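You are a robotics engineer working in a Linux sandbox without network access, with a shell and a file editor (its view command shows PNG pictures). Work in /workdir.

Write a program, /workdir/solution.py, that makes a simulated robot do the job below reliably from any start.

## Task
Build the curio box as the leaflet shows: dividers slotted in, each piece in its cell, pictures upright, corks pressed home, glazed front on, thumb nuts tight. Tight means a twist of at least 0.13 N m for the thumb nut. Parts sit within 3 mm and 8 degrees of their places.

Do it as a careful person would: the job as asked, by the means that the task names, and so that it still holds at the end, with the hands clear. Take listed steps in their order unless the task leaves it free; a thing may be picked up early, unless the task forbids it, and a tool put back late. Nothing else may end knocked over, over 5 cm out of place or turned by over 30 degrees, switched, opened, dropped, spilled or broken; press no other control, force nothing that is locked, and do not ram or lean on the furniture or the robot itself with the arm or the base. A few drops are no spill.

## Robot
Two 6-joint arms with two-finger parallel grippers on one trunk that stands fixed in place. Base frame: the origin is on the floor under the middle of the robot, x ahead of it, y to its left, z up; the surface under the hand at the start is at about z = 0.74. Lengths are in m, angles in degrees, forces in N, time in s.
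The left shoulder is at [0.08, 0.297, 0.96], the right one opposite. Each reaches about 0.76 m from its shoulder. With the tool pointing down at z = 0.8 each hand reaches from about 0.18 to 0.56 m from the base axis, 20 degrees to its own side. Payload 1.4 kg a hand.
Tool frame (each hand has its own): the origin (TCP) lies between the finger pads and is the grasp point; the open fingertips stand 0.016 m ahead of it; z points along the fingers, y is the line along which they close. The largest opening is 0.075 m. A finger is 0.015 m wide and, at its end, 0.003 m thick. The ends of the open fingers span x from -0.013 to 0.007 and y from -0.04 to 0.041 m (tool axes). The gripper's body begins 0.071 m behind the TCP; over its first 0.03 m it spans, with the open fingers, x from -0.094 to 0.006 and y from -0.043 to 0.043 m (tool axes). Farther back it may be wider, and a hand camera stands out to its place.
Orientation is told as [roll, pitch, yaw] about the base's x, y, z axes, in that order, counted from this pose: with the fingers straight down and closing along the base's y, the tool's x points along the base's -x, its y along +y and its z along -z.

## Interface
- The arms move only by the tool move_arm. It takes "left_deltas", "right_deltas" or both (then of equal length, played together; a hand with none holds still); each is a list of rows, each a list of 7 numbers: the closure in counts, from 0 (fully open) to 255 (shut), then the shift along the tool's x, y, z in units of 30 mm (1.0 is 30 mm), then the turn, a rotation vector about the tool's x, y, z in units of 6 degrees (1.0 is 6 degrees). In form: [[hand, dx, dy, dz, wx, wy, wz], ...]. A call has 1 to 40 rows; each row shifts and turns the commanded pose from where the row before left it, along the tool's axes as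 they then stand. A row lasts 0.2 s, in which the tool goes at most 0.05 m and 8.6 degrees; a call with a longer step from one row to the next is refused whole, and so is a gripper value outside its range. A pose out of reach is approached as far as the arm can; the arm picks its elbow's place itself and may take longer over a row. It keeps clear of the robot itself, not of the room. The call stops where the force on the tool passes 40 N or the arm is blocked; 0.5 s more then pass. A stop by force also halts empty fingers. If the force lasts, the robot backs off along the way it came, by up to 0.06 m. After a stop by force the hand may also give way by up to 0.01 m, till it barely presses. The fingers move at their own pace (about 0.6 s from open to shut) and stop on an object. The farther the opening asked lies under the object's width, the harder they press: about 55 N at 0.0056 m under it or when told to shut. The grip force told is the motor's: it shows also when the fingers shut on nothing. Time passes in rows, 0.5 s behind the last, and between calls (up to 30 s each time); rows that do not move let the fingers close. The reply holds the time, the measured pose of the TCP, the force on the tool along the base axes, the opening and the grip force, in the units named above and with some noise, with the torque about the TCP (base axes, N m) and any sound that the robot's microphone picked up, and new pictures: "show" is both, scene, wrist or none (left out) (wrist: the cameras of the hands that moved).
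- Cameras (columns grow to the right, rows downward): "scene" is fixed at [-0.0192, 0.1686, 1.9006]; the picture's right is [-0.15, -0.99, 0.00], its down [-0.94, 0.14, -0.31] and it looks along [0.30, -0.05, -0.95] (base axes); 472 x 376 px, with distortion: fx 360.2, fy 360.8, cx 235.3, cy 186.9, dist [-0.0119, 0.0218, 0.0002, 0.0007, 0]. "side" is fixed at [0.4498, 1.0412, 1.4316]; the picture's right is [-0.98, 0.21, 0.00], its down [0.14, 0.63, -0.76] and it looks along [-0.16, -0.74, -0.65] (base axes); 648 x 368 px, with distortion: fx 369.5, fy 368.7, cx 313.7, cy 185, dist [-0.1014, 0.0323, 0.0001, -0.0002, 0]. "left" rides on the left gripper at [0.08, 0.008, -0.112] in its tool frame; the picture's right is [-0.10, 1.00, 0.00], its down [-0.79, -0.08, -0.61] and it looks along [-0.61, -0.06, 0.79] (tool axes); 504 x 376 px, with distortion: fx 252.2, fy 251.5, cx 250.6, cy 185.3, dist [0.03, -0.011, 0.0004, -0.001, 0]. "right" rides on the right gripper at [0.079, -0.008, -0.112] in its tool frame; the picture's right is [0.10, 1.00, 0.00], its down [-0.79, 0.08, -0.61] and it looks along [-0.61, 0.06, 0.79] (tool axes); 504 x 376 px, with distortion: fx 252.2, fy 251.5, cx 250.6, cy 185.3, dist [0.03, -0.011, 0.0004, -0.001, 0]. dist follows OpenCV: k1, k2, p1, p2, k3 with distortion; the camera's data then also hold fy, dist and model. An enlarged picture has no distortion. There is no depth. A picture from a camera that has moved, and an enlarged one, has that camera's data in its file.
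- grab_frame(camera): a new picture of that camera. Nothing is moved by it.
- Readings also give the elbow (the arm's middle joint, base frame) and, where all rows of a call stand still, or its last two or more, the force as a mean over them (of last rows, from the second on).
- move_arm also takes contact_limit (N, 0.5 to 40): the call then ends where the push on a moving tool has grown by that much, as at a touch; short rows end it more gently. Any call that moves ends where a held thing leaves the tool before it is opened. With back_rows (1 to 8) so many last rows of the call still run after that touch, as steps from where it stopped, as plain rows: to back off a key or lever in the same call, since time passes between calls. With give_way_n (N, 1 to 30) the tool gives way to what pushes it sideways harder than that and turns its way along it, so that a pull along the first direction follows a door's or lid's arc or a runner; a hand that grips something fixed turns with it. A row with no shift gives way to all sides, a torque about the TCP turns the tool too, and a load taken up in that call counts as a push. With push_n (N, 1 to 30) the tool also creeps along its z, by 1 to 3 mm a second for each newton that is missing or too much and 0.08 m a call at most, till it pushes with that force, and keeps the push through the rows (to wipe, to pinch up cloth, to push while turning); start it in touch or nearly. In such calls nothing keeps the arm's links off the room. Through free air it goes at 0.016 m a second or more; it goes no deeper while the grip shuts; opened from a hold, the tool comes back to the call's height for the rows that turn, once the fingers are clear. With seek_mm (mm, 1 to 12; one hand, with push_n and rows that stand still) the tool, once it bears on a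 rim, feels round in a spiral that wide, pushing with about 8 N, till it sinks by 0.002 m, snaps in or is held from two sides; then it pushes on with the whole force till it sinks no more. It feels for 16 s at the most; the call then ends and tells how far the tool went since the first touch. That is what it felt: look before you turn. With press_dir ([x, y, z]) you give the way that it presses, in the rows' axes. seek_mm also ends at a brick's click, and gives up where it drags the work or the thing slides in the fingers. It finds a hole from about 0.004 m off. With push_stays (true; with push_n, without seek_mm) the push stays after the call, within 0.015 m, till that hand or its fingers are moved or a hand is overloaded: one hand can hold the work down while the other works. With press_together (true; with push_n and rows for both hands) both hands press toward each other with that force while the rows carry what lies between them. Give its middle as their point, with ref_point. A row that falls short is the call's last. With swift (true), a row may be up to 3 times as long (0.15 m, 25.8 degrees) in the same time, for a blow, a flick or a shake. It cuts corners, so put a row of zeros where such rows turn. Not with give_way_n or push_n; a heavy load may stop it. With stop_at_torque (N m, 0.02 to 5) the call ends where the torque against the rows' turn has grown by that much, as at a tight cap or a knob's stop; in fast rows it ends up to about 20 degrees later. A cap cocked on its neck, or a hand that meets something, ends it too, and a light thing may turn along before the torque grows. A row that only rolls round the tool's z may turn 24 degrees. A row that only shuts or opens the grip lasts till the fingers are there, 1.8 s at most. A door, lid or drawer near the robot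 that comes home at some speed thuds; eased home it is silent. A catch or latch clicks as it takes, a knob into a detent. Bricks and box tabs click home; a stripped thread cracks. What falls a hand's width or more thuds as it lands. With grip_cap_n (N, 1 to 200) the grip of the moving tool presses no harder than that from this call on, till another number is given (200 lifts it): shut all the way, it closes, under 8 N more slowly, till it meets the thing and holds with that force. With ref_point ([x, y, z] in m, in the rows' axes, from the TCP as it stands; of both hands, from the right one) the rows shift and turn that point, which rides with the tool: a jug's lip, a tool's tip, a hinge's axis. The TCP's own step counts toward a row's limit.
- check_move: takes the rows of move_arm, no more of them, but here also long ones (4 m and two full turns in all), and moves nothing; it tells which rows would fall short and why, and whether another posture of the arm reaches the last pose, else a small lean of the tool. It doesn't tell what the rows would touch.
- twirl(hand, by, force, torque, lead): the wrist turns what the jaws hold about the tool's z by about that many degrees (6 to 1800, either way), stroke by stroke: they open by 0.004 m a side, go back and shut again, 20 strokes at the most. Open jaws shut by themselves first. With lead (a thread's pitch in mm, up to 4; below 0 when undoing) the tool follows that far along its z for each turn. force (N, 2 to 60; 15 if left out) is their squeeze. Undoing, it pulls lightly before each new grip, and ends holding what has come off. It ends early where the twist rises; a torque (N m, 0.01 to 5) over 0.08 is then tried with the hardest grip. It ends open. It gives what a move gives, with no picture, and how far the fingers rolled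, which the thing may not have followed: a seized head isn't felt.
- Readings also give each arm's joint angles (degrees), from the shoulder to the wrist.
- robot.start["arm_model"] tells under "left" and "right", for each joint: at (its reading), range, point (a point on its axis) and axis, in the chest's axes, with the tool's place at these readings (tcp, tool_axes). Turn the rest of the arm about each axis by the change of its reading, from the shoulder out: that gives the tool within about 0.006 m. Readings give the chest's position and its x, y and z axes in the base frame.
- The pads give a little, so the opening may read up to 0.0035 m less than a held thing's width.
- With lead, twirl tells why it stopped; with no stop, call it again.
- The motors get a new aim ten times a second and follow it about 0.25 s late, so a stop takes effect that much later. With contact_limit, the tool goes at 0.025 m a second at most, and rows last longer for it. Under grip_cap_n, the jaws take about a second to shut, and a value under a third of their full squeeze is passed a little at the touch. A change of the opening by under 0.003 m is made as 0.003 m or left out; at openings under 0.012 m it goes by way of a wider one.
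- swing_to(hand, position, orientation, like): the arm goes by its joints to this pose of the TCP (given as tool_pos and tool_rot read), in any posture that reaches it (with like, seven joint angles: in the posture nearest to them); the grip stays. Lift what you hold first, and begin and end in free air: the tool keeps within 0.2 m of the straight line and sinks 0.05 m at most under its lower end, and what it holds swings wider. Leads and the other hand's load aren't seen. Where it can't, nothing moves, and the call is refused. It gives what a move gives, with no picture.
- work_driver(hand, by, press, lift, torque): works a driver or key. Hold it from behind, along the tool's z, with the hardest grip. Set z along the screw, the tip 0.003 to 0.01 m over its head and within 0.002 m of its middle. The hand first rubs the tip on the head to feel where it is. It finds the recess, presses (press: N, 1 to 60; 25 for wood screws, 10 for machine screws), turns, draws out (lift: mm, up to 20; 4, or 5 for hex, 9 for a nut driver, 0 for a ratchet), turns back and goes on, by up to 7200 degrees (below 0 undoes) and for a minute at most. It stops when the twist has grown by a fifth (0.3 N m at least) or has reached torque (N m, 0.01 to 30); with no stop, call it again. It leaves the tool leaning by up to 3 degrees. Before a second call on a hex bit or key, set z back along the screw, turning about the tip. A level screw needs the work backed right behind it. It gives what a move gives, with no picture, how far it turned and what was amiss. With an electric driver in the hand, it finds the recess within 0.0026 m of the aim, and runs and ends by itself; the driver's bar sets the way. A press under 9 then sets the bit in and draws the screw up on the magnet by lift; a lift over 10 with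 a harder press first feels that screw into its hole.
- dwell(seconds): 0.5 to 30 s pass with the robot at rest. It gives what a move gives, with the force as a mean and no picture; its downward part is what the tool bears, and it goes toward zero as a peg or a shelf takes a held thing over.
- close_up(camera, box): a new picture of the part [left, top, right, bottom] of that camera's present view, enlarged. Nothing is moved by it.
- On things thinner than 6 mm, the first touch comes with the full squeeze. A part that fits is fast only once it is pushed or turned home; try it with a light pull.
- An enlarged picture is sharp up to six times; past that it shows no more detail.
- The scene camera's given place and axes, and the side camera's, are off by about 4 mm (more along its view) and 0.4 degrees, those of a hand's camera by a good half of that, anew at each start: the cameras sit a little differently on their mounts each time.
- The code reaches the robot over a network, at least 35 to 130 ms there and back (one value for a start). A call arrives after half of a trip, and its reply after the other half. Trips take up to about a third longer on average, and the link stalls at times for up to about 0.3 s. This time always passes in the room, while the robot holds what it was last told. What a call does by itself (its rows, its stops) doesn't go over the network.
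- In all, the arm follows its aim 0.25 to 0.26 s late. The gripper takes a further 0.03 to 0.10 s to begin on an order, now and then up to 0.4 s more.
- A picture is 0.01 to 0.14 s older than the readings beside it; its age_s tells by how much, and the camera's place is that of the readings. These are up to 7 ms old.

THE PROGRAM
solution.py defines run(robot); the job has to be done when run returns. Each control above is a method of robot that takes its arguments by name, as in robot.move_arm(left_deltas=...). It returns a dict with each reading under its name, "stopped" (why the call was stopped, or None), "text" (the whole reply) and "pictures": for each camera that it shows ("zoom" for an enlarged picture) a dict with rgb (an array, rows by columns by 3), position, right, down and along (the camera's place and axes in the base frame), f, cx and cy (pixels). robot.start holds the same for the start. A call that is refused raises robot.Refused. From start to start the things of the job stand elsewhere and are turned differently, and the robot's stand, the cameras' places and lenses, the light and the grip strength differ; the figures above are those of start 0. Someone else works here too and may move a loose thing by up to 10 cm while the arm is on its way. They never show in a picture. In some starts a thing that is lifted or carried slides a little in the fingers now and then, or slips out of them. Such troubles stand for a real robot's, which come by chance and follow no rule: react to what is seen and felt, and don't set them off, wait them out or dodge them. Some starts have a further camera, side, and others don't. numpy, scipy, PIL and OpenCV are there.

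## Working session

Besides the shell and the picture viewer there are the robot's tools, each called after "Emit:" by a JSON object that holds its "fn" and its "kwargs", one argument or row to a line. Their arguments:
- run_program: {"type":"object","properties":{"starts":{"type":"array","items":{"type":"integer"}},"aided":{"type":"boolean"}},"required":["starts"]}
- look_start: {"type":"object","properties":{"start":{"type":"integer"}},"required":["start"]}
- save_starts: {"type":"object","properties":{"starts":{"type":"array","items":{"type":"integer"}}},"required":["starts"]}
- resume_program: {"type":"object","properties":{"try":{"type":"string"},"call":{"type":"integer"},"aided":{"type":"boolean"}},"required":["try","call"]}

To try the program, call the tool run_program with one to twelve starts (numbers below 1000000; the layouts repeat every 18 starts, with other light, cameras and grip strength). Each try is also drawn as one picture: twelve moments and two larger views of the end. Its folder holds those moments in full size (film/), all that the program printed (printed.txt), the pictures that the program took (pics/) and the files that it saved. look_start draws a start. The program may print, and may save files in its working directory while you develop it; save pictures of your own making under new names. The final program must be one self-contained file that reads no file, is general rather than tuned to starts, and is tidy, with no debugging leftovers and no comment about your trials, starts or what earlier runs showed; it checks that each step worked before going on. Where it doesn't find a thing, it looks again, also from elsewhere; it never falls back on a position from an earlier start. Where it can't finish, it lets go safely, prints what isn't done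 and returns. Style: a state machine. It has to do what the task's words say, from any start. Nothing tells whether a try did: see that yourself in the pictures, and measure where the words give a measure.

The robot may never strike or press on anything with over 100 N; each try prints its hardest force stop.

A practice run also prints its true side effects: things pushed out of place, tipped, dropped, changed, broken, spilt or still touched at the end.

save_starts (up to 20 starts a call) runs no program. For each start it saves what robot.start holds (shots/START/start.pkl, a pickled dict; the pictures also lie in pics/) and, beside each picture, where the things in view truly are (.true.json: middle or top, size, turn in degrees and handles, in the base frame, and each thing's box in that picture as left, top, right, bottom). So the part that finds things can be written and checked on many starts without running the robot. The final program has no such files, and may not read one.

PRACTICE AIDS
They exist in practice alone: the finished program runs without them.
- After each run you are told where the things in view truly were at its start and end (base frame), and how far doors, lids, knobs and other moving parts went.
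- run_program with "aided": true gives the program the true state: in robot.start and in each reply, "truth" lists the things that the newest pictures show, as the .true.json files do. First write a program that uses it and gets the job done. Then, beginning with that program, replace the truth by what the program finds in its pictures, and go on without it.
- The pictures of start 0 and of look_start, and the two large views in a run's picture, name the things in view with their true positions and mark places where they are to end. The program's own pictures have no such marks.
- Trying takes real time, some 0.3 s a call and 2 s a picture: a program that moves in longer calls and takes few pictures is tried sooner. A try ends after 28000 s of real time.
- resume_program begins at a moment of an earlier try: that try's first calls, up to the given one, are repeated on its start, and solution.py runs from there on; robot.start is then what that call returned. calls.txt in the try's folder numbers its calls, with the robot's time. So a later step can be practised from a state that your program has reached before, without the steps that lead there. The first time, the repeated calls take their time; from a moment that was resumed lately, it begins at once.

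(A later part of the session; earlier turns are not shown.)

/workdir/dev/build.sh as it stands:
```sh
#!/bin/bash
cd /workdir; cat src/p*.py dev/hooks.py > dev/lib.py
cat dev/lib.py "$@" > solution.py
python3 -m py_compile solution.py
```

View /workdir/runs/061_start2051/film.png

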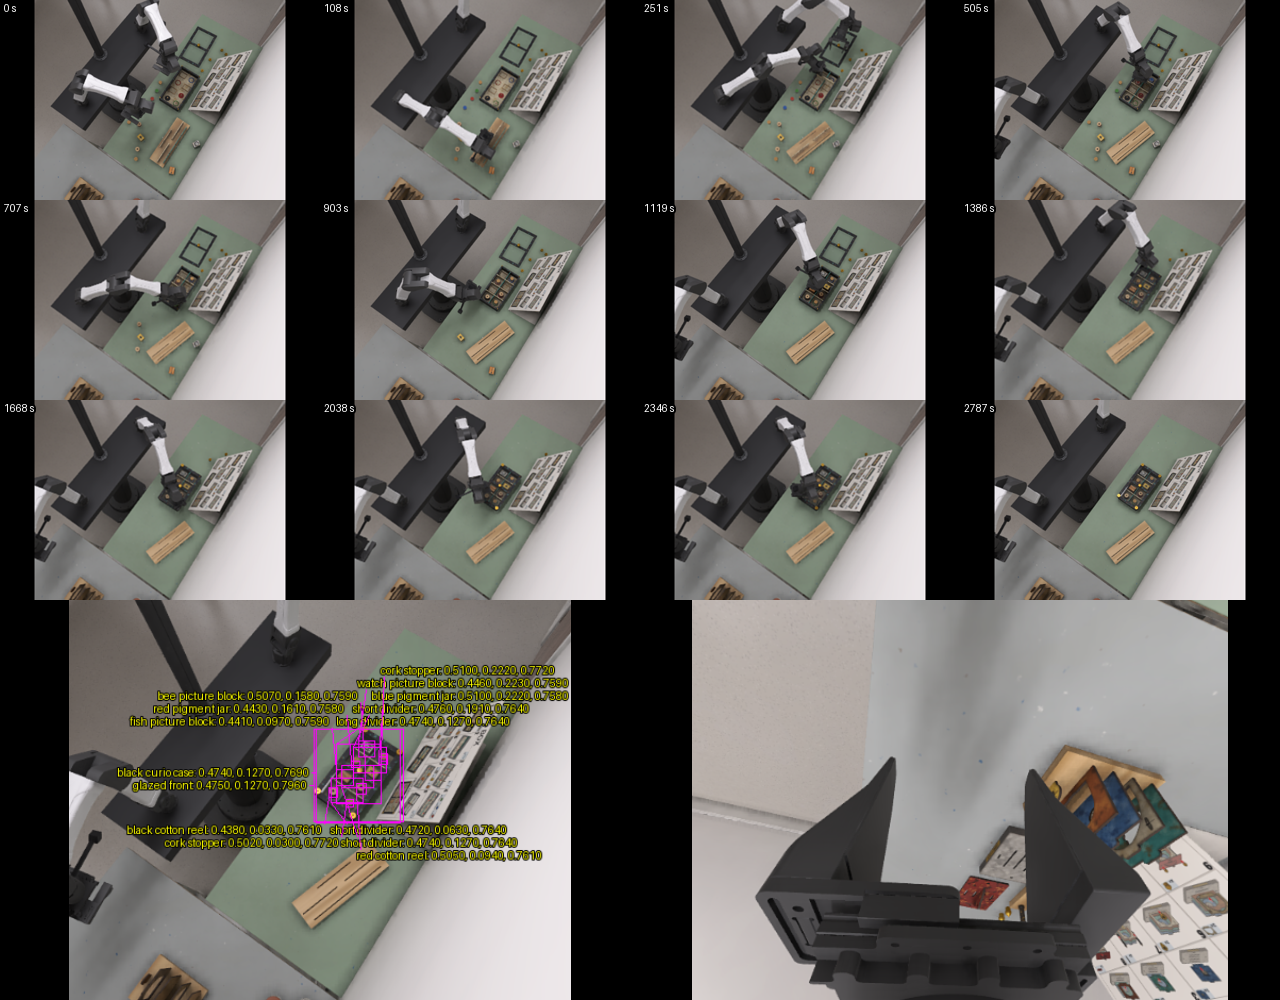

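Emit:
{"fn": "run_program", "kwargs": {
  "starts": [2052,2053,2054,2055,2056,2057,2058,2059,2060,2061,2062,2063],
  "aided": false
}}

```text
start 2052: the program ran to its end; ended at 2268 s after 2102 calls; force stops 0; side effects: none; picture: runs/064_start2052/film.png
truly, at the start (base frame, m): black curio case middle [0.34, 0.237, 0.769], turned -96.0 degrees; long divider middle [0.501, -0.095, 0.762], turned -90.0 degrees; short divider middle [0.467, -0.015, 0.762], turned -90.0 degrees; short divider middle [0.467, -0.175, 0.762], turned -90.0 degrees; short divider middle [0.433, -0.095, 0.762], turned -90.0 degrees; red pigment jar middle [0.199, 0.138, 0.751], turned -116.0 degrees; blue pigment jar middle [0.271, -0.177, 0.751], turned -17.0 degrees; green pigment jar middle [0.293, -0.305, 0.751], turned -122.0 degrees; red cotton reel middle [0.189, 0.007, 0.755], turned 137.0 degrees; black cotton reel middle [0.343, -0.164, 0.755], turned -175.0 degrees; fish picture block middle [0.322, 0.033, 0.753], turned -164.0 degrees; bee picture block middle [0.585, -0.002, 0.753], turned 110.0 degrees; watch picture block middle [0.367, -0.059, 0.753], turned -81.0 degrees; glazed front middle [0.285, 0.56, 0.753], turned -90.0 degrees; cork stopper middle [0.211, 0.083, 0.748], turned -7.0 degrees; cork stopper middle [0.271, -0.05, 0.748], turned 17.0 degrees
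truly, at the end (base frame, m): black curio case middle [0.328, 0.243, 0.769], turned -98.0 degrees; long divider middle [0.328, 0.242, 0.764], turned -98.0 degrees; short divider middle [0.337, 0.306, 0.764], turned -8.0 degrees; short divider middle [0.319, 0.179, 0.764], turned 172.0 degrees; short divider middle [0.329, 0.242, 0.764], turned -8.0 degrees; red pigment jar middle [0.301, 0.279, 0.758], turned -38.0 degrees; blue pigment jar middle [0.373, 0.334, 0.758], turned 65.0 degrees; green pigment jar middle [0.347, 0.144, 0.758], turned -29.0 degrees; red cotton reel middle [0.355, 0.207, 0.761], turned 174.0 degrees; black cotton reel middle [0.283, 0.153, 0.761], turned -123.0 degrees; fish picture block middle [0.292, 0.216, 0.759], turned -98.0 degrees; bee picture block middle [0.364, 0.271, 0.759], turned -98.0 degrees; watch picture block middle [0.31, 0.342, 0.759], turned -98.0 degrees; glazed front middle [0.328, 0.243, 0.796], turned 82.0 degrees; cork stopper middle [0.301, 0.279, 0.772], turned 13.0 degrees; cork stopper middle [0.347, 0.144, 0.772], turned 22.0 degrees
The curio box is built.

start 2053: the program ran to its end; ended at 2769 s after 2323 calls; force stops 0; side effects: none; picture: runs/064_start2053/film.png
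truly, at the start (base frame, m): black curio case middle [0.492, 0.011, 0.769], turned -91.0 degrees; long divider middle [0.685, -0.329, 0.762], turned -99.0 degrees; short divider middle [0.664, -0.245, 0.762], turned -99.0 degrees; short divider middle [0.64, -0.403, 0.762], turned -99.0 degrees; short divider middle [0.618, -0.318, 0.762], turned -99.0 degrees; red pigment jar middle [0.36, -0.479, 0.751], turned 126.0 degrees; blue pigment jar middle [0.368, 0.02, 0.751], turned -31.0 degrees; green pigment jar middle [0.337, -0.392, 0.751], turned 176.0 degrees; red cotton reel middle [0.518, -0.185, 0.755], turned 83.0 degrees; black cotton reel middle [0.354, -0.227, 0.755], turned -13.0 degrees; fish picture block middle [0.465, -0.174, 0.753], turned 86.0 degrees; bee picture block middle [0.499, -0.348, 0.753], turned -162.0 degrees; watch picture block middle [0.42, -0.24, 0.753], turned -70.0 degrees; glazed front middle [0.434, 0.337, 0.753], turned -87.0 degrees; cork stopper middle [0.518, -0.278, 0.748], turned -124.0 degrees; cork stopper middle [0.41, -0.358, 0.748], turned 156.0 degrees
truly, at the end (base frame, m): black curio case middle [0.488, 0.012, 0.769], turned -93.0 degrees; long divider middle [0.488, 0.013, 0.764], turned -93.0 degrees; short divider middle [0.485, -0.051, 0.764], turned 177.0 degrees; short divider middle [0.488, 0.012, 0.764], turned 177.0 degrees; short divider middle [0.491, 0.077, 0.764], turned 177.0 degrees; red pigment jar middle [0.457, 0.047, 0.758], turned 154.0 degrees; blue pigment jar middle [0.526, 0.107, 0.758], turned 27.0 degrees; green pigment jar middle [0.515, -0.085, 0.758], turned -171.0 degrees; red cotton reel middle [0.518, -0.021, 0.761], turned 67.0 degrees; black cotton reel middle [0.451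, -0.082, 0.761], turned -18.0 degrees; fish picture block middle [0.455, -0.018, 0.759], turned -92.0 degrees; bee picture block middle [0.522, 0.043, 0.759], turned -93.0 degrees; watch picture block middle [0.461, 0.11, 0.759], turned -93.0 degrees; glazed front middle [0.489, 0.013, 0.796], turned 87.0 degrees; cork stopper middle [0.457, 0.047, 0.772], turned -83.0 degrees; cork stopper middle [0.515, -0.085, 0.772], turned -175.0 degrees
The curio box is built.

start 2054: the program ran to its end; ended at 2351 s after 2120 calls; force stops 0; side effects: none; picture: runs/064_start2054/film.png
truly, at the start (base frame, m): black curio case middle [0.401, 0.146, 0.769], turned -90.0 degrees; long divider middle [0.551, -0.195, 0.762], turned -90.0 degrees; short divider middle [0.517, -0.115, 0.762], turned -90.0 degrees; short divider middle [0.517, -0.275, 0.762], turned -90.0 degrees; short divider middle [0.483, -0.195, 0.762], turned -90.0 degrees; red pigment jar middle [0.262, 0.016, 0.751], turned -115.0 degrees; blue pigment jar middle [0.617, -0.306, 0.751], turned 141.0 degrees; green pigment jar middle [0.261, -0.293, 0.751], turned -92.0 degrees; red cotton reel middle [0.322, -0.086, 0.755], turned -12.0 degrees; black cotton reel middle [0.238, -0.227, 0.755], turned -1.0 degrees; fish picture block middle [0.386, -0.096, 0.753], turned -7.0 degrees; bee picture block middle [0.635, -0.077, 0.753], turned -47.0 degrees; watch picture block middle [0.418, -0.369, 0.753], turned -19.0 degrees; glazed front middle [0.33, 0.453, 0.753], turned -89.0 degrees; cork stopper middle [0.332, -0.138, 0.748], turned 33.0 degrees; cork stopper middle [0.431, -0.192, 0.748], turned -149.0 degrees
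truly, at the end (base frame, m): black curio case middle [0.4, 0.149, 0.769], turned -91.0 degrees; long divider middle [0.4, 0.148, 0.764], turned -91.0 degrees; short divider middle [0.4, 0.148, 0.764], turned 179.0 degrees; short divider middle [0.398, 0.085, 0.764], turned 179.0 degrees; short divider middle [0.401, 0.212, 0.764], turned -1.0 degrees; red pigment jar middle [0.369, 0.182, 0.758], turned -58.0 degrees; blue pigment jar middle [0.434, 0.244, 0.758], turned 168.0 degrees; green pigment jar middle [0.429, 0.053, 0.758], turned 178.0 degrees; red cotton reel middle [0.431, 0.116, 0.761], turned -51.0 degrees; black cotton reel middle [0.365, 0.054, 0.761], turned -92.0 degrees; fish picture block middle [0.366, 0.117, 0.759], turned -91.0 degrees; bee picture block middle [0.432, 0.18, 0.759], turned -91.0 degrees; watch picture block middle [0.37, 0.245, 0.759], turned -91.0 degrees; glazed front middle [0.4, 0.149, 0.796], turned 89.0 degrees; cork stopper middle [0.434, 0.244, 0.772], turned 93.0 degrees; cork stopper middle [0.369, 0.182, 0.772], turned -106.0 degrees
The curio box is built.

start 2055: the program ran to its end; ended at 2671 s after 2212 calls; force stops 0; side effects: none; picture: runs/064_start2055/film.png
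truly, at the start (base frame, m): black curio case middle [0.453, 0.036, 0.769], turned -97.0 degrees; long divider middle [0.645, -0.341, 0.762], turned -90.0 degrees; short divider middle [0.611, -0.261, 0.762], turned -90.0 degrees; short divider middle [0.611, -0.421, 0.762], turned -90.0 degrees; short divider middle [0.577, -0.342, 0.762], turned -90.0 degrees; red pigment jar middle [0.383, -0.154, 0.751], turned 0.0 degrees; blue pigment jar middle [0.438, -0.166, 0.751], turned -58.0 degrees; green pigment jar middle [0.451, -0.406, 0.751], turned 170.0 degrees; red cotton reel middle [0.497, -0.222, 0.755], turned -67.0 degrees; black cotton reel middle [0.493, -0.154, 0.755], turned 38.0 degrees; fish picture block middle [0.723, -0.283, 0.753], turned -20.0 degrees; bee picture block middle [0.426, -0.33, 0.753], turned 118.0 degrees; watch picture block middle [0.484, -0.348, 0.753], turned -178.0 degrees; glazed front middle [0.426, 0.37, 0.753], turned -92.0 degrees; cork stopper middle [0.386, -0.21, 0.748], turned 67.0 degrees; cork stopper middle [0.328, -0.079, 0.748], turned -18.0 degrees
truly, at the end (base frame, m): black curio case middle [0.449, 0.036, 0.769], turned -97.0 degrees; long divider middle [0.449, 0.037, 0.764], turned 83.0 degrees; short divider middle [0.449, 0.037, 0.764], turned -7.0 degrees; short divider middle [0.442, -0.027, 0.764], turned -7.0 degrees; short divider middle [0.457, 0.1, 0.764], turned -7.0 degrees; red pigment jar middle [0.422, 0.072, 0.758], turned 53.0 degrees; blue pigment jar middle [0.494, 0.128, 0.758], turned -5.0 degrees; red cotton reel middle [0.477, 0.001, 0.761], turned -88.0 degrees; black cotton reel middle [0.406, -0.055, 0.761], turned 99.0 degrees; fish picture block middle [0.413, 0.009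, 0.759], turned -97.0 degrees; bee picture block middle [0.485, 0.065, 0.759], turned -97.0 degrees; watch picture block middle [0.43, 0.136, 0.759], turned -97.0 degrees; glazed front middle [0.449, 0.037, 0.796], turned 83.0 degrees; cork stopper middle [0.47, -0.062, 0.772], turned 90.0 degrees; cork stopper middle [0.494, 0.128, 0.772], turned 35.0 degrees; cork stopper middle [0.422, 0.072, 0.772], turned 178.0 degrees
The curio box is built.

start 2056: the program ran to its end; ended at 431 s after 398 calls; force stops 0; side effects: none; picture: runs/064_start2056/film.png
truly, at the start (base frame, m): black curio case middle [0.522, 0.135, 0.769], turned -89.0 degrees; long divider middle [0.713, -0.172, 0.762], turned -83.0 degrees; short divider middle [0.669, -0.097, 0.762], turned -83.0 degrees; short divider middle [0.689, -0.256, 0.762], turned -83.0 degrees; short divider middle [0.645, -0.181, 0.762], turned -83.0 degrees; red pigment jar middle [0.411, 0.155, 0.751], turned 84.0 degrees; blue pigment jar middle [0.357, -0.145, 0.751], turned 59.0 degrees; green pigment jar middle [0.551, -0.33, 0.751], turned -77.0 degrees; red cotton reel middle [0.403, -0.264, 0.755], turned -17.0 degrees; black cotton reel middle [0.538, -0.231, 0.755], turned -163.0 degrees; fish picture block middle [0.496, -0.063, 0.753], turned -65.0 degrees; bee picture block middle [0.786, -0.138, 0.753], turned 161.0 degrees; watch picture block middle [0.494, -0.153, 0.753], turned 55.0 degrees; glazed front middle [0.478, 0.522, 0.753], turned -91.0 degrees; cork stopper middle [0.559, -0.185, 0.748], turned -151.0 degrees; cork stopper middle [0.4, -0.059, 0.748], turned 110.0 degrees
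truly, at the end (base frame, m): black curio case middle [0.522, 0.135, 0.769], turned -89.0 degrees; long divider middle [0.685, -0.181, 0.755], turned -119.0 degrees; short divider middle [0.707, -0.103, 0.762], turned -119.0 degrees; short divider middle [0.628, -0.242, 0.763], turned -119.0 degrees; short divider middle [0.639, -0.156, 0.762], turned -119.0 degrees; red pigment jar middle [0.411, 0.155, 0.751], turned 84.0 degrees; blue pigment jar middle [0.357, -0.145, 0.751], turned 59.0 degrees; green pigment jar middle [0.551, -0.33, 0.751], turned -77.0 degrees; red cotton reel middle [0.403, -0.264, 0.755], turned -17.0 degrees; black cotton reel middle [0.538, -0.231, 0.755], turned -163.0 degrees; fish picture block middle [0.496, -0.063, 0.753], turned -65.0 degrees; bee picture block middle [0.786, -0.138, 0.753], turned 161.0 degrees; watch picture block middle [0.494, -0.153, 0.753], turned 55.0 degrees; glazed front middle [0.478, 0.522, 0.753], turned -91.0 degrees; cork stopper middle [0.559, -0.185, 0.748], turned -151.0 degrees; cork stopper middle [0.4, -0.059, 0.748], turned 110.0 degrees
long divider: the jaws haven't shut on it
long divider: the jaws haven't shut on it
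long divider: it is out of reach
long divider: it is out of reach
long divider: it is out of reach
Not done: long divider, short divider, short divider, short divider, blue jar, red jar, green jar, cork, cork, cork, red reel, black reel, watch block, bee block, fish block, glazed front, thumb nut, thumb nut, thumb nut, thumb nut

start 2057: the program ran to its end; ended at 2334 s after 2030 calls; force stops 0; side effects: none; picture: runs/064_start2057/film.png
truly, at the start (base frame, m): black curio case middle [0.498, 0.091, 0.769], turned -90.0 degrees; long divider middle [0.642, -0.26, 0.762], turned -89.0 degrees; short divider middle [0.606, -0.181, 0.762], turned -89.0 degrees; short divider middle [0.609, -0.341, 0.762], turned -89.0 degrees; short divider middle [0.574, -0.261, 0.762], turned -89.0 degrees; red pigment jar middle [0.461, -0.345, 0.751], turned 47.0 degrees; blue pigment jar middle [0.362, 0.075, 0.751], turned 46.0 degrees; green pigment jar middle [0.751, -0.175, 0.751], turned -155.0 degrees; red cotton reel middle [0.39, -0.249, 0.755], turned 129.0 degrees; black cotton reel middle [0.362, -0.371, 0.755], turned -178.0 degrees; fish picture block middle [0.359, -0.009, 0.753], turned 78.0 degrees; bee picture block middle [0.7, -0.367, 0.753], turned -109.0 degrees; watch picture block middle [0.467, -0.428, 0.753], turned -23.0 degrees; glazed front middle [0.431, 0.418, 0.753], turned -91.0 degrees; cork stopper middle [0.444, -0.096, 0.748], turned -72.0 degrees; cork stopper middle [0.384, -0.316, 0.748], turned -100.0 degrees
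truly, at the end (base frame, m): black curio case middle [0.493, 0.093, 0.769], turned -89.0 degrees; long divider middle [0.493, 0.093, 0.764], turned -89.0 degrees; short divider middle [0.494, 0.029, 0.764], turned -179.0 degrees; short divider middle [0.493, 0.093, 0.764], turned -179.0 degrees; short divider middle [0.492, 0.157, 0.764], turned -179.0 degrees; red pigment jar middle [0.461, 0.125, 0.758], turned 153.0 degrees; blue pigment jar middle [0.525, 0.189, 0.758], turned 91.0 degrees; green pigment jar middle [0.526, -0.002, 0.758], turned -169.0 degrees; red cotton reel middle [0.525, 0.062, 0.761], turned 176.0 degrees; black cotton reel middle [0.462, -0.003, 0.761], turned -89.0 degrees; fish picture block middle [0.461, 0.061, 0.759], turned -89.0 degrees; bee picture block middle [0.524, 0.126, 0.759], turned -89.0 degrees; watch picture block middle [0.46, 0.189, 0.759], turned -89.0 degrees; glazed front middle [0.494, 0.093, 0.796], turned 91.0 degrees; cork stopper middle [0.525, 0.189, 0.772], turned -27.0 degrees; cork stopper middle [0.526, -0.002, 0.772], turned -24.0 degrees
The curio box is built.

start 2058: the program ran to its end; ended at 2178 s after 1880 calls; force stops 0; side effects: none; picture: runs/064_start2058/film.png
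truly, at the start (base frame, m): black curio case middle [0.343, 0.214, 0.769], turned -85.0 degrees; long divider middle [0.501, -0.095, 0.762], turned -90.0 degrees; short divider middle [0.467, -0.015, 0.762], turned -90.0 degrees; short divider middle [0.467, -0.175, 0.762], turned -90.0 degrees; short divider middle [0.433, -0.095, 0.762], turned -90.0 degrees; red pigment jar middle [0.377, 0.028, 0.751], turned 142.0 degrees; blue pigment jar middle [0.327, -0.203, 0.751], turned 104.0 degrees; green pigment jar middle [0.327, -0.024, 0.751], turned 175.0 degrees; red cotton reel middle [0.241, -0.226, 0.755], turned -54.0 degrees; black cotton reel middle [0.279, -0.134, 0.755], turned -147.0 degrees; fish picture block middle [0.595, -0.056, 0.753], turned -6.0 degrees; bee picture block middle [0.224, -0.14, 0.753], turned -173.0 degrees; watch picture block middle [0.26, -0.014, 0.753], turned 81.0 degrees; glazed front middle [0.266, 0.565, 0.753], turned -92.0 degrees; cork stopper middle [0.224, 0.138, 0.748], turned 109.0 degrees; cork stopper middle [0.244, 0.035, 0.748], turned 34.0 degrees
truly, at the end (base frame, m): black curio case middle [0.34, 0.214, 0.769], turned -85.0 degrees; long divider middle [0.34, 0.215, 0.764], turned -85.0 degrees; short divider middle [0.334, 0.278, 0.764], turned 6.0 degrees; short divider middle [0.346, 0.151, 0.764], turned -175.0 degrees; short divider middle [0.34, 0.214, 0.764], turned 5.0 degrees; red pigment jar middle [0.306, 0.244, 0.758], turned -167.0 degrees; blue pigment jar middle [0.363, 0.314, 0.758], turned 94.0 degrees; green pigment jar middle [0.381, 0.122, 0.758], turned -135.0 degrees; red cotton reel middle [0.376, 0.186, 0.761], turned 41.0 degrees; black cotton reel middle [0.317, 0.116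, 0.761], turned -128.0 degrees; fish picture block middle [0.312, 0.18, 0.759], turned -85.0 degrees; bee picture block middle [0.37, 0.249, 0.759], turned -84.0 degrees; watch picture block middle [0.299, 0.307, 0.759], turned -84.0 degrees; glazed front middle [0.34, 0.215, 0.796], turned 96.0 degrees; cork stopper middle [0.363, 0.314, 0.772], turned 114.0 degrees; cork stopper middle [0.306, 0.244, 0.772], turned 97.0 degrees
The curio box is built.

start 2059: the program ran to its end; ended at 2797 s after 2364 calls; force stops 0; side effects: none; picture: runs/064_start2059/film.png
truly, at the start (base frame, m): black curio case middle [0.479, 0.217, 0.769], turned -95.0 degrees; long divider middle [0.655, -0.14, 0.762], turned -90.0 degrees; short divider middle [0.621, -0.06, 0.762], turned -90.0 degrees; short divider middle [0.622, -0.22, 0.762], turned -90.0 degrees; short divider middle [0.587, -0.14, 0.762], turned -90.0 degrees; red pigment jar middle [0.365, -0.069, 0.751], turned 28.0 degrees; blue pigment jar middle [0.346, -0.127, 0.751], turned 101.0 degrees; green pigment jar middle [0.44, -0.015, 0.751], turned -49.0 degrees; red cotton reel middle [0.358, -0.227, 0.755], turned 104.0 degrees; black cotton reel middle [0.341, -0.177, 0.755], turned 132.0 degrees; fish picture block middle [0.518, -0.024, 0.753], turned -41.0 degrees; bee picture block middle [0.423, -0.16, 0.753], turned 23.0 degrees; watch picture block middle [0.414, -0.299, 0.753], turned 20.0 degrees; glazed front middle [0.422, 0.538, 0.753], turned -84.0 degrees; cork stopper middle [0.513, -0.256, 0.748], turned 47.0 degrees; cork stopper middle [0.351, 0.342, 0.748], turned 38.0 degrees
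truly, at the end (base frame, m): black curio case middle [0.476, 0.218, 0.769], turned -97.0 degrees; long divider middle [0.476, 0.218, 0.764], turned -97.0 degrees; short divider middle [0.468, 0.154, 0.764], turned 173.0 degrees; short divider middle [0.476, 0.218, 0.764], turned 173.0 degrees; short divider middle [0.483, 0.281, 0.764], turned 173.0 degrees; blue pigment jar middle [0.519, 0.309, 0.758], turned 154.0 degrees; green pigment jar middle [0.497, 0.119, 0.758], turned -7.0 degrees; red cotton reel middle [0.504, 0.182, 0.761], turned 172.0 degrees; black cotton reel middle [0.433, 0.127, 0.761], turned -159.0 degrees; fish picture block middle [0.441, 0.19, 0.759], turned -97.0 degrees; bee picture block middle [0.511, 0.246, 0.759], turned -96.0 degrees; watch picture block middle [0.455, 0.317, 0.759], turned -96.0 degrees; glazed front middle [0.476, 0.218, 0.796], turned 83.0 degrees; cork stopper middle [0.497, 0.119, 0.772], turned 67.0 degrees; cork stopper middle [0.519, 0.309, 0.772], turned 31.0 degrees; cork stopper middle [0.448, 0.253, 0.772], turned 156.0 degrees
The curio box is built.

start 2060: the program ran to its end; ended at 2489 s after 2106 calls; force stops 0; side effects: none; picture: runs/064_start2060/film.png
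truly, at the start (base frame, m): black curio case middle [0.46, 0.093, 0.769], turned -90.0 degrees; long divider middle [0.592, -0.258, 0.762], turned -90.0 degrees; short divider middle [0.558, -0.178, 0.762], turned -90.0 degrees; short divider middle [0.559, -0.338, 0.762], turned -90.0 degrees; short divider middle [0.524, -0.258, 0.762], turned -90.0 degrees; red pigment jar middle [0.309, -0.145, 0.751], turned -19.0 degrees; blue pigment jar middle [0.349, 0.019, 0.751], turned 40.0 degrees; green pigment jar middle [0.704, -0.291, 0.751], turned 153.0 degrees; red cotton reel middle [0.462, -0.099, 0.755], turned 127.0 degrees; black cotton reel middle [0.426, -0.322, 0.755], turned 146.0 degrees; fish picture block middle [0.659, -0.142, 0.753], turned 99.0 degrees; bee picture block middle [0.39, -0.178, 0.753], turned -150.0 degrees; watch picture block middle [0.358, -0.322, 0.753], turned 20.0 degrees; glazed front middle [0.382, 0.416, 0.753], turned -94.0 degrees; cork stopper middle [0.322, -0.203, 0.748], turned -156.0 degrees; cork stopper middle [0.428, -0.45, 0.748], turned 138.0 degrees
truly, at the end (base frame, m): black curio case middle [0.457, 0.092, 0.769], turned -90.0 degrees; long divider middle [0.457, 0.092, 0.764], turned -90.0 degrees; short divider middle [0.458, 0.156, 0.764], turned 180.0 degrees; short divider middle [0.457, 0.028, 0.764], turned 0.0 degrees; short divider middle [0.457, 0.092, 0.764], turned 180.0 degrees; red pigment jar middle [0.426, 0.124, 0.758], turned 53.0 degrees; blue pigment jar middle [0.49, 0.188, 0.758], turned 55.0 degrees; red cotton reel middle [0.49, 0.06, 0.761], turned -172.0 degrees; black cotton reel middle [0.425, -0.004, 0.761], turned 146.0 degrees; fish picture block middle [0.426,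 0.061, 0.759], turned -90.0 degrees; bee picture block middle [0.49, 0.124, 0.759], turned -90.0 degrees; watch picture block middle [0.426, 0.188, 0.759], turned -90.0 degrees; glazed front middle [0.457, 0.092, 0.796], turned 90.0 degrees; cork stopper middle [0.49, 0.188, 0.772], turned -93.0 degrees; cork stopper middle [0.426, 0.124, 0.772], turned -122.0 degrees; cork stopper middle [0.489, -0.004, 0.772], turned 176.0 degrees
The curio box is built.

start 2061: the program ran to its end; ended at 247 s after 321 calls; force stops 0; side effects: none; picture: runs/064_start2061/film.png
truly, at the start (base frame, m): black curio case middle [0.481, 0.041, 0.769], turned -93.0 degrees; long divider middle [0.67, -0.317, 0.762], turned -82.0 degrees; short divider middle [0.626, -0.243, 0.762], turned -82.0 degrees; short divider middle [0.647, -0.401, 0.762], turned -82.0 degrees; short divider middle [0.603, -0.326, 0.762], turned -82.0 degrees; red pigment jar middle [0.435, -0.22, 0.751], turned 112.0 degrees; blue pigment jar middle [0.375, -0.282, 0.751], turned -143.0 degrees; green pigment jar middle [0.38, -0.457, 0.751], turned 46.0 degrees; red cotton reel middle [0.319, -0.386, 0.755], turned 46.0 degrees; black cotton reel middle [0.516, -0.352, 0.755], turned -49.0 degrees; fish picture block middle [0.356, -0.158, 0.753], turned -43.0 degrees; bee picture block middle [0.382, -0.372, 0.753], turned -117.0 degrees; watch picture block middle [0.353, -0.075, 0.753], turned 0.0 degrees; glazed front middle [0.44, 0.357, 0.753], turned -94.0 degrees; cork stopper middle [0.484, -0.188, 0.748], turned 72.0 degrees; cork stopper middle [0.354, 0.002, 0.748], turned -158.0 degrees
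truly, at the end (base frame, m): black curio case middle [0.481, 0.041, 0.769], turned -93.0 degrees; long divider middle [0.676, -0.334, 0.762], turned -112.0 degrees; short divider middle [0.674, -0.248, 0.762], turned -112.0 degrees; short divider middle [0.614, -0.396, 0.762], turned -112.0 degrees; short divider middle [0.591, -0.289, 0.749], turned -112.0 degrees; red pigment jar middle [0.435, -0.22, 0.751], turned 112.0 degrees; blue pigment jar middle [0.375, -0.282, 0.751], turned -143.0 degrees; green pigment jar middle [0.38, -0.457, 0.751], turned 46.0 degrees; red cotton reel middle [0.319, -0.386, 0.755], turned 46.0 degrees; black cotton reel middle [0.516, -0.352, 0.755], turned -49.0 degrees; fish picture block middle [0.356, -0.158, 0.753], turned -43.0 degrees; bee picture block middle [0.382, -0.372, 0.753], turned -117.0 degrees; watch picture block middle [0.353, -0.075, 0.753], turned 0.0 degrees; glazed front middle [0.44, 0.357, 0.753], turned -94.0 degrees; cork stopper middle [0.484, -0.188, 0.748], turned 72.0 degrees; cork stopper middle [0.354, 0.002, 0.748], turned -158.0 degrees
short divider: the rack isn't where it was put
Not done: long divider, short divider, short divider, short divider, blue jar, red jar, green jar, cork, cork, cork, red reel, black reel, watch block, bee block, fish block, glazed front, thumb nut, thumb nut, thumb nut, thumb nut

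start 2062: the program ran to its end; ended at 4103 s after 3537 calls; force stops 0; side effects: none; picture: runs/064_start2062/film.png
truly, at the start (base frame, m): black curio case middle [0.37, 0.099, 0.769], turned -90.0 degrees; long divider middle [0.551, -0.245, 0.762], turned -90.0 degrees; short divider middle [0.517, -0.165, 0.762], turned -90.0 degrees; short divider middle [0.517, -0.325, 0.762], turned -90.0 degrees; short divider middle [0.483, -0.245, 0.762], turned -90.0 degrees; red pigment jar middle [0.319, -0.108, 0.751], turned -110.0 degrees; blue pigment jar middle [0.608, -0.168, 0.751], turned 140.0 degrees; green pigment jar middle [0.379, -0.076, 0.751], turned 79.0 degrees; red cotton reel middle [0.238, -0.337, 0.755], turned 163.0 degrees; black cotton reel middle [0.628, -0.252, 0.755], turned -171.0 degrees; fish picture block middle [0.283, -0.431, 0.753], turned -95.0 degrees; bee picture block middle [0.363, -0.267, 0.753], turned -24.0 degrees; watch picture block middle [0.298, -0.271, 0.753], turned -77.0 degrees; glazed front middle [0.304, 0.406, 0.753], turned -93.0 degrees; cork stopper middle [0.254, 0.134, 0.748], turned -153.0 degrees; cork stopper middle [0.403, -0.121, 0.748], turned 175.0 degrees
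truly, at the end (base frame, m): black curio case middle [0.375, 0.102, 0.769], turned -92.0 degrees; long divider middle [0.375, 0.102, 0.764], turned -92.0 degrees; short divider middle [0.377, 0.166, 0.764], turned 178.0 degrees; short divider middle [0.372, 0.039, 0.764], turned -2.0 degrees; short divider middle [0.375, 0.103, 0.764], turned 178.0 degrees; red pigment jar middle [0.345, 0.136, 0.758], turned -39.0 degrees; blue pigment jar middle [0.411, 0.198, 0.758], turned -148.0 degrees; green pigment jar middle [0.403, 0.006, 0.758], turned 91.0 degrees; red cotton reel middle [0.405, 0.07, 0.761], turned 162.0 degrees; black cotton reel middle [0.339, 0.008, 0.761], turned -83.0 degrees; fish picture block middle [0.341, 0.072, 0.759], turned -92.0 degrees; bee picture block middle [0.408, 0.134, 0.759], turned -92.0 degrees; watch picture block middle [0.348, 0.2, 0.759], turned -92.0 degrees; glazed front middle [0.375, 0.103, 0.796], turned 88.0 degrees; cork stopper middle [0.411, 0.198, 0.772], turned -94.0 degrees; cork stopper middle [0.345, 0.136, 0.772], turned -153.0 degrees
short divider: it doesn't go in
short divider: it doesn't go in
short divider: it doesn't go in
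short divider: it doesn't go in
short divider: it doesn't go in
short divider: it doesn't go in
short divider: it doesn't go in
short divider: it doesn't go in
short divider: it doesn't go in
short divider: it doesn't go in
short divider: it doesn't go in
short divider: it doesn't go in
short divider: it doesn't go in
cork: the jaws haven't shut on it
The curio box is built.

start 2063: the program ran to its end; ended at 2342 s after 1992 calls; force stops 0; side effects: none; picture: runs/064_start2063/film.png
truly, at the start (base frame, m): black curio case middle [0.384, 0.129, 0.769], turned -91.0 degrees; long divider middle [0.561, -0.233, 0.762], turned -89.0 degrees; short divider middle [0.526, -0.154, 0.762], turned -89.0 degrees; short divider middle [0.528, -0.314, 0.762], turned -89.0 degrees; short divider middle [0.493, -0.234, 0.762], turned -89.0 degrees; red pigment jar middle [0.263, 0.266, 0.751], turned -52.0 degrees; blue pigment jar middle [0.397, -0.352, 0.751], turned 60.0 degrees; green pigment jar middle [0.384, -0.081, 0.751], turned -3.0 degrees; red cotton reel middle [0.301, -0.177, 0.755], turned -61.0 degrees; black cotton reel middle [0.423, -0.294, 0.755], turned 72.0 degrees; fish picture block middle [0.435, -0.056, 0.753], turned -177.0 degrees; bee picture block middle [0.328, -0.247, 0.753], turned 150.0 degrees; watch picture block middle [0.266, 0.019, 0.753], turned -80.0 degrees; glazed front middle [0.318, 0.461, 0.753], turned -84.0 degrees; cork stopper middle [0.249, 0.17, 0.748], turned 129.0 degrees; cork stopper middle [0.383, -0.163, 0.748], turned -6.0 degrees
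truly, at the end (base frame, m): black curio case middle [0.392, 0.129, 0.769], turned -85.0 degrees; long divider middle [0.392, 0.129, 0.764], turned -85.0 degrees; short divider middle [0.388, 0.193, 0.764], turned -175.0 degrees; short divider middle [0.397, 0.066, 0.764], turned -175.0 degrees; short divider middle [0.392, 0.129, 0.764], turned -175.0 degrees; red pigment jar middle [0.358, 0.159, 0.758], turned 14.0 degrees; blue pigment jar middle [0.417, 0.228, 0.758], turned 170.0 degrees; red cotton reel middle [0.426, 0.1, 0.761], turned -42.0 degrees; black cotton reel middle [0.368, 0.031, 0.761], turned 168.0 degrees; fish picture block middle [0.364, 0.095, 0.759], turned -85.0 degrees; bee picture block middle [0.422, 0.164, 0.759], turned -86.0 degrees; watch picture block middle [0.353, 0.223, 0.759], turned -85.0 degrees; glazed front middle [0.392, 0.13, 0.796], turned 95.0 degrees; cork stopper middle [0.417, 0.228, 0.772], turned 134.0 degrees; cork stopper middle [0.432, 0.036, 0.772], turned 28.0 degrees; cork stopper middle [0.358, 0.159, 0.772], turned 109.0 degrees
watch block: the hand's camera doesn't show the case where it was
The curio box is built.
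```

```bash
cd /workdir; cut -c1-210 runs/064_start2061/calls.txt | sed -n 52,100p; ls runs/064_start2061/pics | grep png | sed -n 30,75p | tr '\n' ' '
```

```text
52 106.0 s move_arm
53 107.4 s move_arm
54 108.1 s move_arm
55 108.9 s move_arm
56 109.8 s move_arm
57 110.6 s move_arm
58 111.4 s move_arm
59 112.3 s move_arm
60 117.4 s move_arm
61 118.2 s move_arm
62 119.1 s move_arm
63 119.9 s move_arm
64 120.7 s move_arm
65 121.6 s move_arm
66 123.2 s move_arm
67 123.3 s grab_frame
68 125.6 s move_arm
69 130.9 s move_arm
70 130.9 s grab_frame
71 131.9 s close_up
72 132.1 s close_up
73 132.1 s close_up
74 132.2 s close_up
75 132.3 s close_up
76 132.4 s close_up
77 132.5 s close_up
78 132.6 s close_up
79 132.6 s close_up
80 132.7 s close_up
81 136.6 s grab_frame
82 136.8 s grab_frame
83 137.6 s close_up
84 137.8 s close_up
85 137.9 s close_up
86 138.0 s close_up
87 138.1 s close_up
88 138.1 s close_up
89 138.2 s close_up
90 138.3 s close_up
91 138.4 s close_up
92 138.5 s close_up
93 142.3 s grab_frame
94 142.5 s grab_frame
95 143.4 s close_up
96 143.5 s close_up
97 143.6 s close_up
98 143.7 s close_up
99 143.8 s close_up
100 143.9 s close_up
060_scene.png 064_right.png 084_right.png 088_scene.png 089_zoom.png 090_zoom.png 091_zoom.png 092_zoom.png 093_zoom.png 094_zoom.png 095_zoom.png 096_zoom.png 097_zoom.png 098_zoom.png 099_scene.png 100_scene.png 101_zoom.png 102_zoom.png 103_zoom.png 104_zoom.png 105_zoom.png 106_zoom.png 107_zoom.png 108_zoom.png 109_zoom.png 110_zoom.png 111_scene.png 112_scene.png 113_zoom.png 114_zoom.png 115_zoom.png 116_zoom.png 117_zoom.png 118_zoom.png 119_zoom.png 120_zoom.png 121_zoom.png 122_zoom.png 123_scene.png 124_scene.png 125_zoom.png 126_zoom.png 127_zoom.png 128_zoom.png 129_zoom.png 130_zoom.png 
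```

View /workdir/runs/064_start2061/film.png

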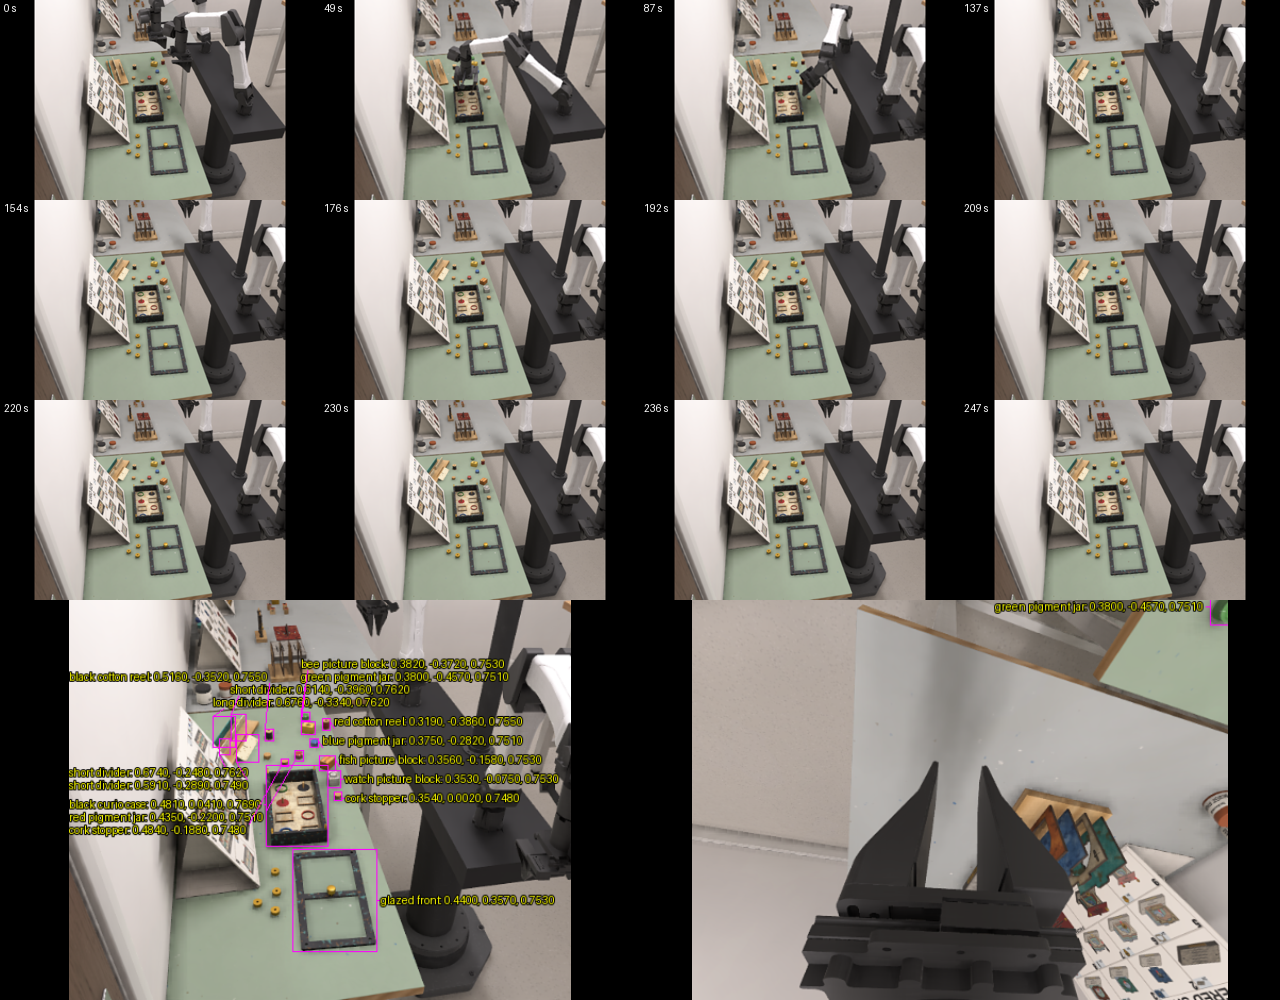

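View /workdir/runs/064_start2056/film.png

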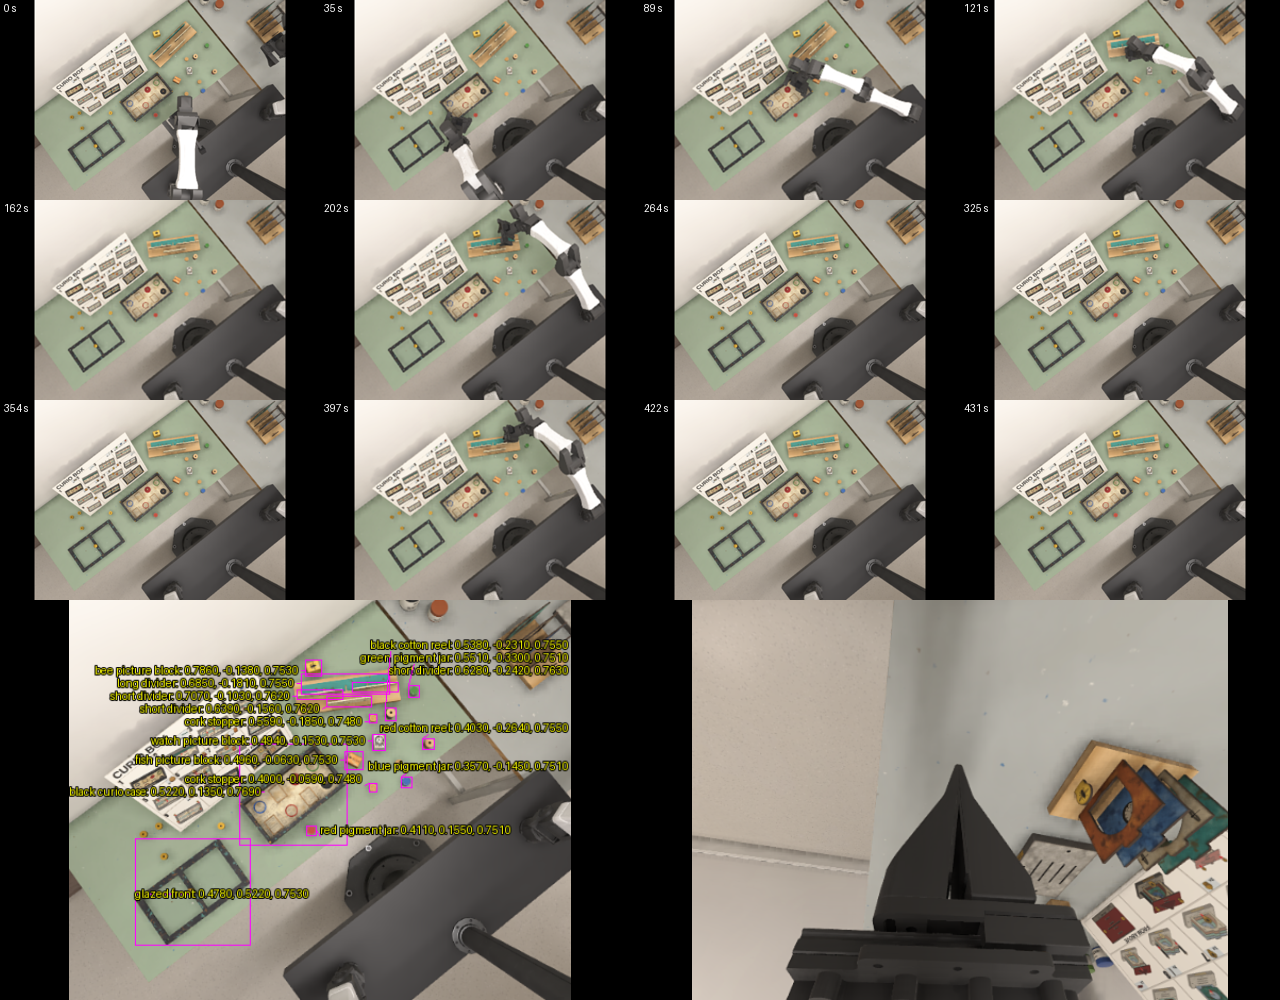

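```bash
cd /workdir; ls runs/064_start2056/pics | grep png | grep -v zoom | sed -n 18,40p | tr '\n' ' '; sed -n 44,100p runs/064_start2056/calls.txt | tr '\n' ';'; python3 - <<'E'
import cv2,glob,numpy as np
a=['runs/064_start2061/pics/064_right.png','runs/064_start2061/pics/084_right.png']
b=[f for f in sorted(glob.glob('runs/064_start2056/pics/*_right.png')) if int(f.split('/')[-1][:3])>58][:4]
print(b)
ims=[cv2.imread(f) for f in a+b]
cv2.imwrite('v/a.png',np.vstack([np.hstack(ims[:3]),np.hstack(ims[3:6])]))
E
echo '{"max": 120, "until": 128}' > dev/config.json; bash dev/build.sh
```

```text
062_right.png 065_right.png 066_scene.png 070_right.png 090_right.png 091_scene.png 094_right.png 098_right.png 100_scene.png 116_scene.png 120_right.png 123_right.png 126_scene.png 142_scene.png 145_right.png 149_right.png 151_scene.png 167_scene.png 170_right.png 174_right.png 176_scene.png 192_scene.png 195_right.png 44 79.4 s move_arm;45 79.5 s grab_frame;46 83.2 s move_arm;47 83.3 s grab_frame;48 88.7 s move_arm;49 88.7 s grab_frame;50 95.0 s move_arm;51 95.0 s grab_frame;52 95.3 s grab_frame;53 102.3 s move_arm;54 105.9 s move_arm;55 106.0 s grab_frame;56 107.2 s move_arm;57 107.9 s move_arm;58 109.3 s move_arm;59 110.1 s move_arm;60 110.8 s move_arm;61 111.8 s move_arm;62 112.5 s move_arm;63 113.4 s move_arm;64 114.4 s move_arm;65 118.6 s move_arm;66 119.3 s move_arm;67 120.1 s move_arm;68 121.1 s move_arm;69 122.0 s move_arm;70 122.9 s move_arm;71 123.9 s move_arm;72 124.0 s grab_frame;73 124.4 s grab_frame;74 125.8 s move_arm;75 127.8 s move_arm;76 127.8 s grab_frame;77 129.6 s move_arm;78 132.2 s move_arm;79 132.3 s grab_frame;80 137.6 s move_arm;81 137.7 s grab_frame;82 138.4 s close_up;83 138.6 s close_up;84 138.7 s close_up;85 138.7 s close_up;86 138.8 s close_up;87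 138.9 s close_up;88 138.9 s close_up;89 139.0 s close_up;90 139.1 s close_up;91 139.1 s close_up;92 139.2 s close_up;93 139.3 s close_up;94 139.3 s close_up;95 139.4 s close_up;96 139.5 s close_up;97 142.7 s grab_frame;98 144.3 s move_arm;99 150.9 s move_arm;100 150.9 s grab_frame;['runs/064_start2056/pics/059_right.png', 'runs/064_start2056/pics/062_right.png', 'runs/064_start2056/pics/065_right.png', 'runs/064_start2056/pics/070_right.png']
```

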